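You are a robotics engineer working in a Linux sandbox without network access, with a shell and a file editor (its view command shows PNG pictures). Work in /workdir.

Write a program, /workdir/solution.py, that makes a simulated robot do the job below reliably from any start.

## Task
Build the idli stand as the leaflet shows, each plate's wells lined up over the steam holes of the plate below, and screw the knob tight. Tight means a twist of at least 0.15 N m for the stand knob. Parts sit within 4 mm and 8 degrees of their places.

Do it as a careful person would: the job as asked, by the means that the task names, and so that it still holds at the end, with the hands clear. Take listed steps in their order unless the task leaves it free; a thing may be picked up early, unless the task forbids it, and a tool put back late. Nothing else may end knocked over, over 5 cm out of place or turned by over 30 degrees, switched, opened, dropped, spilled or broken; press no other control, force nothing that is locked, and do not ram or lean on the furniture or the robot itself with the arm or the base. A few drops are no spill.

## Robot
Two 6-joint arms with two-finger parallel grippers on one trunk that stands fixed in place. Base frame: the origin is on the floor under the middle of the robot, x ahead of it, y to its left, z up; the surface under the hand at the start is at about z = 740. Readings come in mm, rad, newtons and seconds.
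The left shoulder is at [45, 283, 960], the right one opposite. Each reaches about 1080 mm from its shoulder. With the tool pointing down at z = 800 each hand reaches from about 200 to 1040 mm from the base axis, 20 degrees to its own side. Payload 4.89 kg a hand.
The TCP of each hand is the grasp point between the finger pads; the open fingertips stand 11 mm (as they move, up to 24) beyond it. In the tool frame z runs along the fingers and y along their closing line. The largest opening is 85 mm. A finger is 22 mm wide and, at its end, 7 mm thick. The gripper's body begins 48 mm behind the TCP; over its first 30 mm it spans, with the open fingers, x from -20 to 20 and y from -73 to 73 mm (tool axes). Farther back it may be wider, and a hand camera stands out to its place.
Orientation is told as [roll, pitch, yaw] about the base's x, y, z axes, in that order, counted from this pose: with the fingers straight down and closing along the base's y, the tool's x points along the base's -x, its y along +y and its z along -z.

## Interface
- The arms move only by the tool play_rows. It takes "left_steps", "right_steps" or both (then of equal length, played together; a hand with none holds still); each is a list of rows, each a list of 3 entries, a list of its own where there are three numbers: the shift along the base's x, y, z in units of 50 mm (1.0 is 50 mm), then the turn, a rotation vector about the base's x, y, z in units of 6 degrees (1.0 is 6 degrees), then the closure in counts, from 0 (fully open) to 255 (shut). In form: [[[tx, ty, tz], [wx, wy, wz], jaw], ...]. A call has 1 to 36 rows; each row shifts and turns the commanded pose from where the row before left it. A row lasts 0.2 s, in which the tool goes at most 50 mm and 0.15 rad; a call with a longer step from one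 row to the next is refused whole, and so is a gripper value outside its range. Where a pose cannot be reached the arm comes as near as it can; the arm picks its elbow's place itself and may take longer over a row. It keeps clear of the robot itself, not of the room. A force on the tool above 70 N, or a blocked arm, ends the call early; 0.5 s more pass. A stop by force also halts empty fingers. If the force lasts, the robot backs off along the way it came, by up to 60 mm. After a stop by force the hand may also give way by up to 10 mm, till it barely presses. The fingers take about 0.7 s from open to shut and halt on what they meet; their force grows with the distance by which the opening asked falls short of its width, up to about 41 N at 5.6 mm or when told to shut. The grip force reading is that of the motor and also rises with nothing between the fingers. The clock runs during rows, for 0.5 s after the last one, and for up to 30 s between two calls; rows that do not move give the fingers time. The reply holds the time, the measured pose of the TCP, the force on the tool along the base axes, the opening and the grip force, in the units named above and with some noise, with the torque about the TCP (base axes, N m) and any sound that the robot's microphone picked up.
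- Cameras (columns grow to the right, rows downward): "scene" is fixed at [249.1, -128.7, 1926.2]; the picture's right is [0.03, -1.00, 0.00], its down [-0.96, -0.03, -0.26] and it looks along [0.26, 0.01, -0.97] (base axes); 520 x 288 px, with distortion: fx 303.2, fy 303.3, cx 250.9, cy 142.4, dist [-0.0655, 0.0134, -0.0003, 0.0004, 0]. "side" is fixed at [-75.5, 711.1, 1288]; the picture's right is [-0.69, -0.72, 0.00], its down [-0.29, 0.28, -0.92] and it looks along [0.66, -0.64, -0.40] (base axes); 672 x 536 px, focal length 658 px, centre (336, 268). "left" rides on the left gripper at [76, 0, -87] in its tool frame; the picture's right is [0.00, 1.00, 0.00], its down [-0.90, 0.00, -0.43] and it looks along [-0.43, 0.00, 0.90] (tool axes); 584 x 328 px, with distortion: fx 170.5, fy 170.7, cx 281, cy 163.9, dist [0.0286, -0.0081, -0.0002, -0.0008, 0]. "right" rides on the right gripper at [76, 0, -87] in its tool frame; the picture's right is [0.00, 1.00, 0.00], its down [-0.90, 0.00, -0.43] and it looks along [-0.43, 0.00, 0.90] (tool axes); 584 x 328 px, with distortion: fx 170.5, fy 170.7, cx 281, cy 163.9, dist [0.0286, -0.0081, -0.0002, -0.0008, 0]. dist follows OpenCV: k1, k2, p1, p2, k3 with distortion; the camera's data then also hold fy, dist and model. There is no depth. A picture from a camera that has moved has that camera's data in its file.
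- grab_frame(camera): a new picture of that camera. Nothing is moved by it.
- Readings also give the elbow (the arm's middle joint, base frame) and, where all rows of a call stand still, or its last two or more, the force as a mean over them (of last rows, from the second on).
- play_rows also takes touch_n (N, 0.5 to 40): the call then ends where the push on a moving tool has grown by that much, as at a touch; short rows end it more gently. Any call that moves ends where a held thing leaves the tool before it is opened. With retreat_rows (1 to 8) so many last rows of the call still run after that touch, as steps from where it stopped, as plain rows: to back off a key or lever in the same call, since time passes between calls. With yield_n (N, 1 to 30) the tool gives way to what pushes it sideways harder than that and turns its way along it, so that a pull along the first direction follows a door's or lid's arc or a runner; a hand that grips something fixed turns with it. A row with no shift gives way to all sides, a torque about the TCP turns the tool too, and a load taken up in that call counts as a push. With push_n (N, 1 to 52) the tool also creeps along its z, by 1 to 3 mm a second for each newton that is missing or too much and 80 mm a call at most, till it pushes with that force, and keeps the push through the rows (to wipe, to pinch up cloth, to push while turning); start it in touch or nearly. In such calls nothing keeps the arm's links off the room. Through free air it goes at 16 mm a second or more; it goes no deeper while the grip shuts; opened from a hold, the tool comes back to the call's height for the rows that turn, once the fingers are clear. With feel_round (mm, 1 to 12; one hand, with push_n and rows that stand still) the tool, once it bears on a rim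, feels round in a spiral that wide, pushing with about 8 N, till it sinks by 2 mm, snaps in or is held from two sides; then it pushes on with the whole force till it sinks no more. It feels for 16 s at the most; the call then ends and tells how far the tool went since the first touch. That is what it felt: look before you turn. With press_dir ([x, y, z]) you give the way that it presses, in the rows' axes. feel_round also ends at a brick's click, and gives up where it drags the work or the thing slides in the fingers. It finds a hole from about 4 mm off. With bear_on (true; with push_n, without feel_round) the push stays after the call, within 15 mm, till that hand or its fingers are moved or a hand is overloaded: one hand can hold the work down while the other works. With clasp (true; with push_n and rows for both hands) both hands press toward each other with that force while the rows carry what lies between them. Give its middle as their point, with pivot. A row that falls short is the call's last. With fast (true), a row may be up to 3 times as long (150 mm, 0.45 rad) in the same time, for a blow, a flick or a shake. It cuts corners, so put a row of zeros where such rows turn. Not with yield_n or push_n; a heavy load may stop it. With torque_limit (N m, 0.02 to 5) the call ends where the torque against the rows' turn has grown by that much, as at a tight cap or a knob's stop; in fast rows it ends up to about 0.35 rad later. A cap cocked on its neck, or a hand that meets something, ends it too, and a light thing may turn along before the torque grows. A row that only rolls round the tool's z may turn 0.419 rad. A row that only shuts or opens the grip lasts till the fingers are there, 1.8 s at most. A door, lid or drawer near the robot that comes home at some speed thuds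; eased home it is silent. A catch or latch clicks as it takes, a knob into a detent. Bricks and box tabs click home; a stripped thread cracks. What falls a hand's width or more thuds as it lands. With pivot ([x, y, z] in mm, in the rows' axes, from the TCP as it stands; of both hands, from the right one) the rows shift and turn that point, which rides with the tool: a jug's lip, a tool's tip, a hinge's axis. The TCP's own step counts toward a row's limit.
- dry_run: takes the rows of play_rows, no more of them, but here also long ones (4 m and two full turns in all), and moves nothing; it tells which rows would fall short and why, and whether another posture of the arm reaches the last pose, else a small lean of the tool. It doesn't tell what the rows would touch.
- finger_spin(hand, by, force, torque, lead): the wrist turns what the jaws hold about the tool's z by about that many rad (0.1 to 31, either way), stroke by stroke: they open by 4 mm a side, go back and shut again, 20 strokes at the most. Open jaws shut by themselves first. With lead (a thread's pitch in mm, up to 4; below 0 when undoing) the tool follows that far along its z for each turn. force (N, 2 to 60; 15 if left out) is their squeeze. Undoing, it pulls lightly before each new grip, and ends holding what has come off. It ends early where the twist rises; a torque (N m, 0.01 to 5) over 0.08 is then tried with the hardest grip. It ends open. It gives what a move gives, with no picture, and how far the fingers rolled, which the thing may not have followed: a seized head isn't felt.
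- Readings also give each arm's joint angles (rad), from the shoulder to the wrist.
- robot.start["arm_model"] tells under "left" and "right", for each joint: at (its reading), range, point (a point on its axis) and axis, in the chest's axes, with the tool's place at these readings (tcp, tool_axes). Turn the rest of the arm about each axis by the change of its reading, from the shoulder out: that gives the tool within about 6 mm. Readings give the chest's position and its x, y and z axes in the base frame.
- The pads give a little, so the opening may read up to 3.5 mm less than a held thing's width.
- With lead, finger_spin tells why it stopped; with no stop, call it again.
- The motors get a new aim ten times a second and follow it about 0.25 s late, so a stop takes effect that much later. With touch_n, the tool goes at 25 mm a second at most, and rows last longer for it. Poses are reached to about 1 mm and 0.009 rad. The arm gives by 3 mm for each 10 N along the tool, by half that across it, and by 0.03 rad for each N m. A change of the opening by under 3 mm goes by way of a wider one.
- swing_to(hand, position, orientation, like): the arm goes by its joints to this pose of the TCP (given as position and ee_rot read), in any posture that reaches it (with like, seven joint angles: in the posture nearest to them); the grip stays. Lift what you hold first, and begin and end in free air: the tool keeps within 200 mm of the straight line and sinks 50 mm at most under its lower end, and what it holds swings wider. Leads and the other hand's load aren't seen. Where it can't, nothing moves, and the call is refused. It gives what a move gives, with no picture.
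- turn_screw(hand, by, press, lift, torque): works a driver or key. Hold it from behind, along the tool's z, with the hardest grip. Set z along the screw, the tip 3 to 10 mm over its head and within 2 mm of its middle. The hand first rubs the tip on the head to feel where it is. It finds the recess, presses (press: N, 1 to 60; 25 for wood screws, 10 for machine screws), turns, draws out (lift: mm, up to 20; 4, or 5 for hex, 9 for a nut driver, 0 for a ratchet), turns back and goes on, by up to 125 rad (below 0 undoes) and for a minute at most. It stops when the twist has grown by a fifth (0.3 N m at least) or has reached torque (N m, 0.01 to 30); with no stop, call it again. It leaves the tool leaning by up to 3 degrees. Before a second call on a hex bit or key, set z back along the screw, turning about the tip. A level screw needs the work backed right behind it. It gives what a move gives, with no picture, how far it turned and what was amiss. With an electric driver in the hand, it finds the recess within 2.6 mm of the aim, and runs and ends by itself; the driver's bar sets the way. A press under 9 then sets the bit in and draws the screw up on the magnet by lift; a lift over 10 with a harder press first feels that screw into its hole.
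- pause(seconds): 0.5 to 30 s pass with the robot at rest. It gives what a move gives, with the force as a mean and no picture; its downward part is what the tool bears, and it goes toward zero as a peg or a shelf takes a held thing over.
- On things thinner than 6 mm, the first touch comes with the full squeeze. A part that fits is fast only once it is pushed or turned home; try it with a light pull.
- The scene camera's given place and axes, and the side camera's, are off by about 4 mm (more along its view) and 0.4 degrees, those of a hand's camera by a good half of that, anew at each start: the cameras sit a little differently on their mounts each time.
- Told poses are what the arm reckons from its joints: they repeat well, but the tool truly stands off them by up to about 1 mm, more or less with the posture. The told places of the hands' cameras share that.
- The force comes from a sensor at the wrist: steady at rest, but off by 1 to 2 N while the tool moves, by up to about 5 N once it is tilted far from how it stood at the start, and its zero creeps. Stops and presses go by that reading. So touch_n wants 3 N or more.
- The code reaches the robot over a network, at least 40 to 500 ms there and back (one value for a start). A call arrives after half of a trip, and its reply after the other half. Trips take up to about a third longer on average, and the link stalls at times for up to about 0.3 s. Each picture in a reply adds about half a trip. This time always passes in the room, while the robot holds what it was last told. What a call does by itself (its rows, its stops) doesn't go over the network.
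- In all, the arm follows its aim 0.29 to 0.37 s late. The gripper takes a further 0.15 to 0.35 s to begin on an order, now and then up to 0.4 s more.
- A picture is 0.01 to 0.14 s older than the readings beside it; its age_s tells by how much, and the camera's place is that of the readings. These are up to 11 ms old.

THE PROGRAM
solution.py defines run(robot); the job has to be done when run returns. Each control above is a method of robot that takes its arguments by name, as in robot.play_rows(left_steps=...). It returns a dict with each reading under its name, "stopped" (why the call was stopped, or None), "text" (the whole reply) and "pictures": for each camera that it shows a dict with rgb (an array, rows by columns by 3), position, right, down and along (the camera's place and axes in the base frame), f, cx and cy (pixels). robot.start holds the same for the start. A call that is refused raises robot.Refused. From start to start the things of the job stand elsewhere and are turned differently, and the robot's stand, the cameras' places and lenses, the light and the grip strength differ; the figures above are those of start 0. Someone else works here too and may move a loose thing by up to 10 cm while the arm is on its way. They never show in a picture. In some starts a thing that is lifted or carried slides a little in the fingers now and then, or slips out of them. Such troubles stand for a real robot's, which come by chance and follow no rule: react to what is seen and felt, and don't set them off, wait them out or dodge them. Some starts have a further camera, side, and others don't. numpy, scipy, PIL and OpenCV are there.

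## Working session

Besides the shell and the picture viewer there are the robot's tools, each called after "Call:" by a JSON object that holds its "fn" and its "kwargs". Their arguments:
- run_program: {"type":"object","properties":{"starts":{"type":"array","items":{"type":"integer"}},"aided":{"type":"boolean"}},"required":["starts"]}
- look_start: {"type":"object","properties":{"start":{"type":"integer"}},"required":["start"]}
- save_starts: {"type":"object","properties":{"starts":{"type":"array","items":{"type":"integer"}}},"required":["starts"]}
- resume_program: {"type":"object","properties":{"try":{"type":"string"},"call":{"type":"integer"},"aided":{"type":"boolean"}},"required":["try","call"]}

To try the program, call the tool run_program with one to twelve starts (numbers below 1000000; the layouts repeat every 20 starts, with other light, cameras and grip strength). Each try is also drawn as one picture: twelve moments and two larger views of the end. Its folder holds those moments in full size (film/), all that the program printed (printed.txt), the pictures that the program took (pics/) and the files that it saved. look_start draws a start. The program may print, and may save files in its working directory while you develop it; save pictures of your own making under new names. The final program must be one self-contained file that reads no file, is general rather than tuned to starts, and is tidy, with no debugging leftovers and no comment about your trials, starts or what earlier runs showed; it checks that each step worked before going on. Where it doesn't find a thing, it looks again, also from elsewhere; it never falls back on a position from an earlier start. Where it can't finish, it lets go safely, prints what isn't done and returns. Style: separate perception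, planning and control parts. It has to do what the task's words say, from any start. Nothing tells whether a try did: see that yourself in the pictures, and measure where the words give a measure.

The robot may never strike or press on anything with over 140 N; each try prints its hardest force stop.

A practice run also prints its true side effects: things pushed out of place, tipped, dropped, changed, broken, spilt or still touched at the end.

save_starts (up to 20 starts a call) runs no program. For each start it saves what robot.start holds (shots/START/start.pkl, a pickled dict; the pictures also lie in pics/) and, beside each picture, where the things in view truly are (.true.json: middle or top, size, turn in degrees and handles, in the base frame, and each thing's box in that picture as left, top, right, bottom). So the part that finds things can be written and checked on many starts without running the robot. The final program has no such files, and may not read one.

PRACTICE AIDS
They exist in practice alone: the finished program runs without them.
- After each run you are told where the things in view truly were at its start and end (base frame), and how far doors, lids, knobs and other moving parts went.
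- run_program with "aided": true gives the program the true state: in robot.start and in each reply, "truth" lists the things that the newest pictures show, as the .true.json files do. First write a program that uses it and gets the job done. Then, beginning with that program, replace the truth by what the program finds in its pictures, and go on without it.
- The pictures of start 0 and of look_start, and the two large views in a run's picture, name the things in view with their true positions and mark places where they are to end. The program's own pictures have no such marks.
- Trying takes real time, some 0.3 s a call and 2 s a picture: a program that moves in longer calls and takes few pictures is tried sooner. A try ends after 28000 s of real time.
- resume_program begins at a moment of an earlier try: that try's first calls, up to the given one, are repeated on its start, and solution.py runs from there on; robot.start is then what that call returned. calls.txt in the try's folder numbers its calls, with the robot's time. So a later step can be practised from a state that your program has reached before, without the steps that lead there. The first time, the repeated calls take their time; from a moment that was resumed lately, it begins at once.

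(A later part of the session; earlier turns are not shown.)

Call:
{"fn": "run_program", "kwargs": {"starts": [4000,4022,4043,4064,4086,4107,4129,4150]}}

```text
start 4000: the program ran to its end; ended at 685 s after 458 calls; force stops 0; side effects: none; picture: runs/033_start4000/film.png
truly, at the start (base frame, mm): idli stand foot middle [421.0, -176.0, 811.0], turned -25.0 degrees; spacer middle [466.0, -582.0, 750.0], turned 72.0 degrees; four-well plate middle [688.0, 98.0, 754.0], turned -128.0 degrees; spacer middle [627.0, -498.0, 750.0], turned 119.0 degrees; four-well plate middle [653.0, -282.0, 754.0], turned -76.0 degrees; spacer middle [452.0, -372.0, 750.0], turned -176.0 degrees; four-well plate middle [769.0, 370.0, 754.0], turned 170.0 degrees; stand knob middle [819.0, -76.0, 753.0], turned -137.0 degrees; leaflet middle [905.0, -409.0, 873.0], turned -89.0 degrees
truly, at the end (base frame, mm): idli stand foot middle [425.0, -180.0, 811.0], turned -30.0 degrees; four-well plate middle [425.0, -179.0, 814.0], turned -166.0 degrees; spacer middle [424.0, -179.0, 798.0], turned 120.0 degrees; four-well plate middle [425.0, -179.0, 774.0], turned -121.0 degrees; four-well plate middle [425.0, -180.0, 854.0], turned 150.0 degrees; stand knob middle [425.0, -180.0, 881.0], turned 139.0 degrees
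spacer fitted, part 1 of 7
plate fitted, part 2 of 7
spacer fitted, part 3 of 7
plate fitted, part 4 of 7
spacer fitted, part 5 of 7
setback: a part slipped out of the left hand
setback: a part slipped out of the left hand
plate fitted, part 6 of 7
knob fitted, part 7 of 7
twist on the knob: 0.25 N m
the stand is built and its knob is tight

start 4022: the program ran to its end; ended at 546 s after 344 calls; force stops 0; side effects: none; picture: runs/033_start4022/film.png
truly, at the start (base frame, mm): idli stand foot middle [753.0, -10.0, 811.0], turned -81.0 degrees; spacer middle [604.0, -378.0, 750.0], turned -179.0 degrees; four-well plate middle [794.0, 189.0, 754.0], turned -91.0 degrees; spacer middle [842.0, -226.0, 750.0], turned 160.0 degrees; four-well plate middle [624.0, -236.0, 754.0], turned -165.0 degrees; spacer middle [792.0, -462.0, 750.0], turned -145.0 degrees; four-well plate middle [839.0, 463.0, 754.0], turned -164.0 degrees; stand knob middle [782.0, -378.0, 753.0], turned 28.0 degrees; leaflet middle [986.0, -208.0, 873.0], turned -92.0 degrees
truly, at the end (base frame, mm): idli stand foot middle [754.0, -7.0, 811.0], turned -83.0 degrees; spacer middle [754.0, -6.0, 798.0], turned -180.0 degrees; four-well plate middle [754.0, -7.0, 774.0], turned -85.0 degrees; spacer middle [754.0, -6.0, 758.0], turned 146.0 degrees; four-well plate middle [754.0, -6.0, 814.0], turned -130.0 degrees; spacer middle [754.0, -6.0, 838.0], turned -142.0 degrees; four-well plate middle [754.0, -6.0, 854.0], turned -174.0 degrees; stand knob middle [754.0, -7.0, 881.0], turned 10.0 degrees
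spacer fitted, part 1 of 7
plate fitted, part 2 of 7
spacer fitted, part 3 of 7
plate fitted, part 4 of 7
spacer fitted, part 5 of 7
plate fitted, part 6 of 7
knob fitted, part 7 of 7
twist on the knob: 0.25 N m
the stand is built and its knob is tight

start 4043: the program ran to its end; ended at 633 s after 428 calls; force stops 0; side effects: none; picture: runs/033_start4043/film.png
truly, at the start (base frame, mm): idli stand foot middle [467.0, -17.0, 811.0], turned 173.0 degrees; spacer middle [678.0, -492.0, 750.0], turned 9.0 degrees; four-well plate middle [803.0, 110.0, 754.0], turned -5.0 degrees; spacer middle [467.0, -209.0, 750.0], turned 132.0 degrees; four-well plate middle [634.0, -283.0, 754.0], turned -37.0 degrees; spacer middle [794.0, -495.0, 750.0], turned 37.0 degrees; four-well plate middle [684.0, 388.0, 754.0], turned 172.0 degrees; stand knob middle [823.0, -362.0, 753.0], turned 122.0 degrees; leaflet middle [964.0, -421.0, 873.0], turned -90.0 degrees
truly, at the end (base frame, mm): idli stand foot middle [471.0, -20.0, 811.0], turned 171.0 degrees; spacer middle [471.0, -21.0, 798.0], turned 43.0 degrees; four-well plate middle [471.0, -21.0, 814.0], turned -54.0 degrees; spacer middle [470.0, -20.0, 758.0], turned 157.0 degrees; four-well plate middle [471.0, -21.0, 774.0], turned -9.0 degrees; spacer middle [471.0, -21.0, 838.0], turned 66.0 degrees; four-well plate middle [471.0, -21.0, 854.0], turned 82.0 degrees; stand knob middle [471.0, -20.0, 881.0], turned 115.0 degrees
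spacer fitted, part 1 of 7
plate fitted, part 2 of 7
spacer fitted, part 3 of 7
setback: a part slipped out of the left hand
plate fitted, part 4 of 7
turning the top plate, which is 9 degrees off
spacer fitted, part 5 of 7
plate fitted, part 6 of 7
knob fitted, part 7 of 7
twist on the knob: 0.26 N m
the stand is built and its knob is tight

start 4064: the program ran to its end; ended at 539 s after 361 calls; force stops 0; side effects: none; picture: runs/033_start4064/film.png
truly, at the start (base frame, mm): idli stand foot middle [714.0, -79.0, 811.0], turned -104.0 degrees; spacer middle [843.0, -441.0, 750.0], turned -80.0 degrees; four-well plate middle [709.0, 168.0, 754.0], turned -95.0 degrees; spacer middle [514.0, -405.0, 750.0], turned 126.0 degrees; four-well plate middle [685.0, -322.0, 754.0], turned -104.0 degrees; spacer middle [864.0, -366.0, 750.0], turned 31.0 degrees; four-well plate middle [817.0, 427.0, 754.0], turned 21.0 degrees; stand knob middle [753.0, -486.0, 753.0], turned 173.0 degrees
truly, at the end (base frame, mm): idli stand foot middle [712.0, -75.0, 811.0], turned -100.0 degrees; spacer middle [712.0, -74.0, 838.0], turned -50.0 degrees; four-well plate middle [712.0, -74.0, 814.0], turned -147.0 degrees; spacer middle [712.0, -74.0, 798.0], turned -158.0 degrees; four-well plate middle [712.0, -75.0, 774.0], turned -100.0 degrees; spacer middle [712.0, -74.0, 758.0], turned 24.0 degrees; four-well plate middle [712.0, -74.0, 854.0], turned -11.0 degrees; stand knob middle [712.0, -75.0, 881.0], turned 164.0 degrees
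spacer fitted, part 1 of 7
plate fitted, part 2 of 7
spacer fitted, part 3 of 7
plate fitted, part 4 of 7
spacer fitted, part 5 of 7
setback: the plate is no longer under the hand
plate fitted, part 6 of 7
knob fitted, part 7 of 7
twist on the knob: 0.26 N m
the stand is built and its knob is tight

start 4086: the program ran to its end; ended at 701 s after 411 calls; force stops 0; side effects: none; picture: runs/033_start4086/film.png
truly, at the start (base frame, mm): idli stand foot middle [725.0, -171.0, 811.0], turned -88.0 degrees; spacer middle [815.0, -642.0, 750.0], turned 82.0 degrees; four-well plate middle [638.0, 59.0, 754.0], turned -68.0 degrees; spacer middle [498.0, -490.0, 750.0], turned -171.0 degrees; four-well plate middle [771.0, -397.0, 754.0], turned -167.0 degrees; spacer middle [591.0, -526.0, 750.0], turned -28.0 degrees; four-well plate middle [982.0, 75.0, 754.0], turned -145.0 degrees; stand knob middle [844.0, -202.0, 753.0], turned -79.0 degrees
truly, at the end (base frame, mm): idli stand foot middle [730.0, -160.0, 811.0], turned -88.0 degrees; spacer middle [730.0, -160.0, 838.0], turned 116.0 degrees; four-well plate middle [730.0, -160.0, 814.0], turned -44.0 degrees; spacer middle [730.0, -160.0, 798.0], turned -96.0 degrees; four-well plate middle [730.0, -160.0, 774.0], turned -178.0 degrees; spacer middle [730.0, -160.0, 758.0], turned 41.0 degrees; four-well plate middle [730.0, -160.0, 854.0], turned -178.0 degrees; stand knob middle [730.0, -160.0, 881.0], turned 115.0 degrees
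spacer fitted, part 1 of 7
plate fitted, part 2 of 7
turning the top plate, which is 3 degrees off
spacer fitted, part 3 of 7
setback: the plate has slid in the fingers
plate fitted, part 4 of 7
spacer fitted, part 5 of 7
plate fitted, part 6 of 7
knob fitted, part 7 of 7
twist on the knob: 0.33 N m
the stand is built and its knob is tight

start 4107: the program ran to its end; ended at 682 s after 467 calls; force stops 0; side effects: none; picture: runs/033_start4107/film.png
truly, at the start (base frame, mm): idli stand foot middle [576.0, -145.0, 811.0], turned -158.0 degrees; spacer middle [774.0, -388.0, 750.0], turned 100.0 degrees; four-well plate middle [632.0, 92.0, 754.0], turned -106.0 degrees; spacer middle [389.0, -208.0, 750.0], turned -72.0 degrees; four-well plate middle [638.0, -397.0, 754.0], turned 173.0 degrees; spacer middle [505.0, -511.0, 750.0], turned 164.0 degrees; four-well plate middle [847.0, 338.0, 754.0], turned 168.0 degrees; stand knob middle [797.0, -315.0, 753.0], turned -151.0 degrees; leaflet middle [949.0, -363.0, 873.0], turned -95.0 degrees
truly, at the end (base frame, mm): idli stand foot middle [579.0, -141.0, 811.0], turned -158.0 degrees; spacer middle [578.0, -140.0, 798.0], turned 115.0 degrees; four-well plate middle [579.0, -141.0, 774.0], turned -159.0 degrees; spacer middle [579.0, -141.0, 758.0], turned -59.0 degrees; four-well plate middle [579.0, -141.0, 814.0], turned 156.0 degrees; spacer middle [579.0, -141.0, 838.0], turned -94.0 degrees; four-well plate middle [579.0, -141.0, 854.0], turned 112.0 degrees; stand knob middle [579.0, -141.0, 881.0], turned 169.0 degrees
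spacer fitted, part 1 of 7
plate fitted, part 2 of 7
spacer fitted, part 3 of 7
plate fitted, part 4 of 7
setback: a part slipped out of the right hand
picking up a spacer before going on
spacer fitted, part 5 of 7
setback: a part slipped out of the left hand
plate fitted, part 6 of 7
knob fitted, part 7 of 7
twist on the knob: 0.34 N m
the stand is built and its knob is tight

start 4129: the program ran to its end; ended at 584 s after 338 calls; force stops 0; side effects: none; picture: runs/033_start4129/film.png
truly, at the start (base frame, mm): idli stand foot middle [460.0, -39.0, 811.0], turned -61.0 degrees; spacer middle [465.0, -326.0, 750.0], turned 174.0 degrees; four-well plate middle [566.0, 256.0, 754.0], turned 123.0 degrees; spacer middle [482.0, -412.0, 750.0], turned 0.0 degrees; four-well plate middle [663.0, -294.0, 754.0], turned -49.0 degrees; spacer middle [471.0, -279.0, 750.0], turned 2.0 degrees; four-well plate middle [881.0, 85.0, 754.0], turned -116.0 degrees; stand knob middle [792.0, -505.0, 753.0], turned -108.0 degrees; leaflet middle [944.0, -330.0, 873.0], turned -86.0 degrees
truly, at the end (base frame, mm): idli stand foot middle [462.0, -38.0, 811.0], turned -61.0 degrees; spacer middle [462.0, -38.0, 798.0], turned 158.0 degrees; four-well plate middle [462.0, -37.0, 774.0], turned 117.0 degrees; spacer middle [462.0, -38.0, 838.0], turned 85.0 degrees; four-well plate middle [462.0, -37.0, 814.0], turned -20.0 degrees; spacer middle [462.0, -38.0, 758.0], turned 72.0 degrees; four-well plate middle [462.0, -37.0, 854.0], turned -156.0 degrees; stand knob middle [462.0, -38.0, 881.0], turned -126.0 degrees
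spacer fitted, part 1 of 7
plate fitted, part 2 of 7
spacer fitted, part 3 of 7
plate fitted, part 4 of 7
spacer fitted, part 5 of 7
plate fitted, part 6 of 7
knob fitted, part 7 of 7
twist on the knob: 0.28 N m
the stand is built and its knob is tight

start 4150: the program ran to its end; ended at 557 s after 356 calls; force stops 0; side effects: none; picture: runs/033_start4150/film.png
truly, at the start (base frame, mm): idli stand foot middle [578.0, 42.0, 811.0], turned -99.0 degrees; spacer middle [676.0, -399.0, 750.0], turned 125.0 degrees; four-well plate middle [565.0, 255.0, 754.0], turned -80.0 degrees; spacer middle [540.0, -405.0, 750.0], turned -70.0 degrees; four-well plate middle [567.0, -193.0, 754.0], turned -77.0 degrees; spacer middle [409.0, -63.0, 750.0], turned -1.0 degrees; four-well plate middle [724.0, 506.0, 754.0], turned -142.0 degrees; stand knob middle [746.0, 64.0, 753.0], turned -158.0 degrees; leaflet middle [850.0, -220.0, 873.0], turned -89.0 degrees
truly, at the end (base frame, mm): idli stand foot middle [573.0, 7.0, 811.0], turned -99.0 degrees; spacer middle [572.0, 7.0, 838.0], turned 165.0 degrees; four-well plate middle [573.0, 7.0, 814.0], turned -146.0 degrees; spacer middle [572.0, 7.0, 798.0], turned 0.0 degrees; four-well plate middle [573.0, 7.0, 774.0], turned -10.0 degrees; spacer middle [573.0, 7.0, 758.0], turned 10.0 degrees; four-well plate middle [572.0, 7.0, 854.0], turned 170.0 degrees; stand knob middle [573.0, 7.0, 881.0], turned -138.0 degrees
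moving a foot before going on
spacer fitted, part 1 of 7
plate fitted, part 2 of 7
spacer fitted, part 3 of 7
plate fitted, part 4 of 7
spacer fitted, part 5 of 7
plate fitted, part 6 of 7
knob fitted, part 7 of 7
twist on the knob: 0.25 N m
the stand is built and its knob is tight
```

View /workdir/runs/033_start4000/film.png

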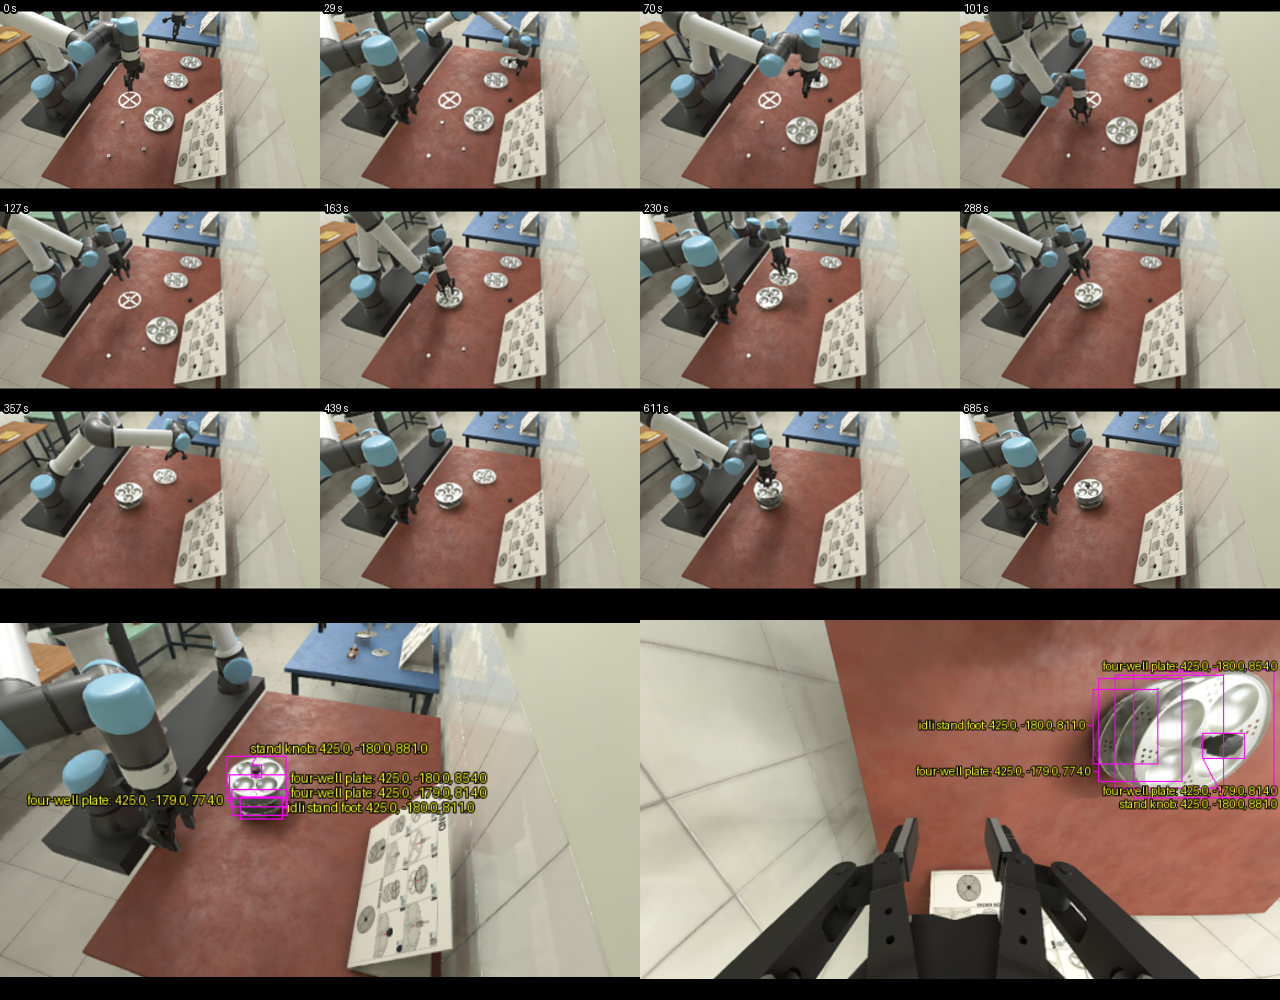

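View /workdir/runs/033_start4064/film.png

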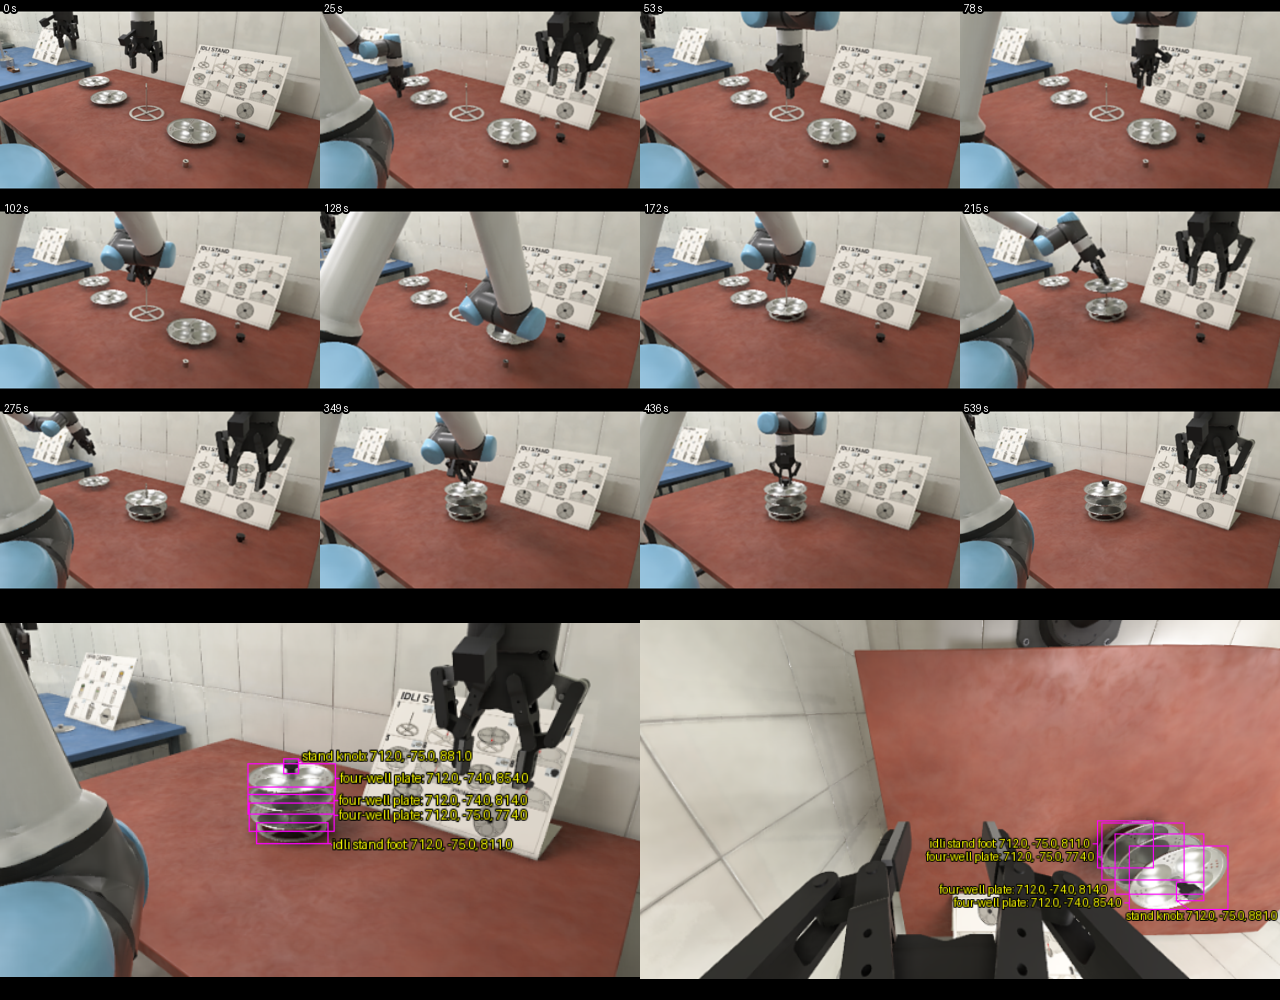

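```bash
cd /workdir && cmp solution.py sol_032.py && cmp solution.py runs/033_start4000/solution.py && echo same; cat runs/03[23]_start*/printed.txt | grep -v "fitted" | sed -E 's/[0-9]+ degrees/N degrees/; s/(left|right) hand/hand/' | sort | uniq -c; echo tries with slips: $(grep -l "slipped out" runs/03[23]_start*/printed.txt | wc -l); ls -d runs/03[23]_start* | wc -l
```

```text
same
      3 moving a foot before going on
      9 picking up a spacer before going on
     21 setback: a part slipped out of the hand
      1 setback: the knob did not find the rod
      2 setback: the plate has slid in the fingers
      2 setback: the plate is no longer under the hand
     20 the stand is built and its knob is tight
      4 turning the top plate, which is N degrees off
      1 twist on the knob: 0.21 N m
      6 twist on the knob: 0.25 N m
      3 twist on the knob: 0.26 N m
      3 twist on the knob: 0.28 N m
      2 twist on the knob: 0.29 N m
      1 twist on the knob: 0.30 N m
      2 twist on the knob: 0.33 N m
      1 twist on the knob: 0.34 N m
      1 twist on the knob: 0.38 N m
tries with slips: 9
20
```

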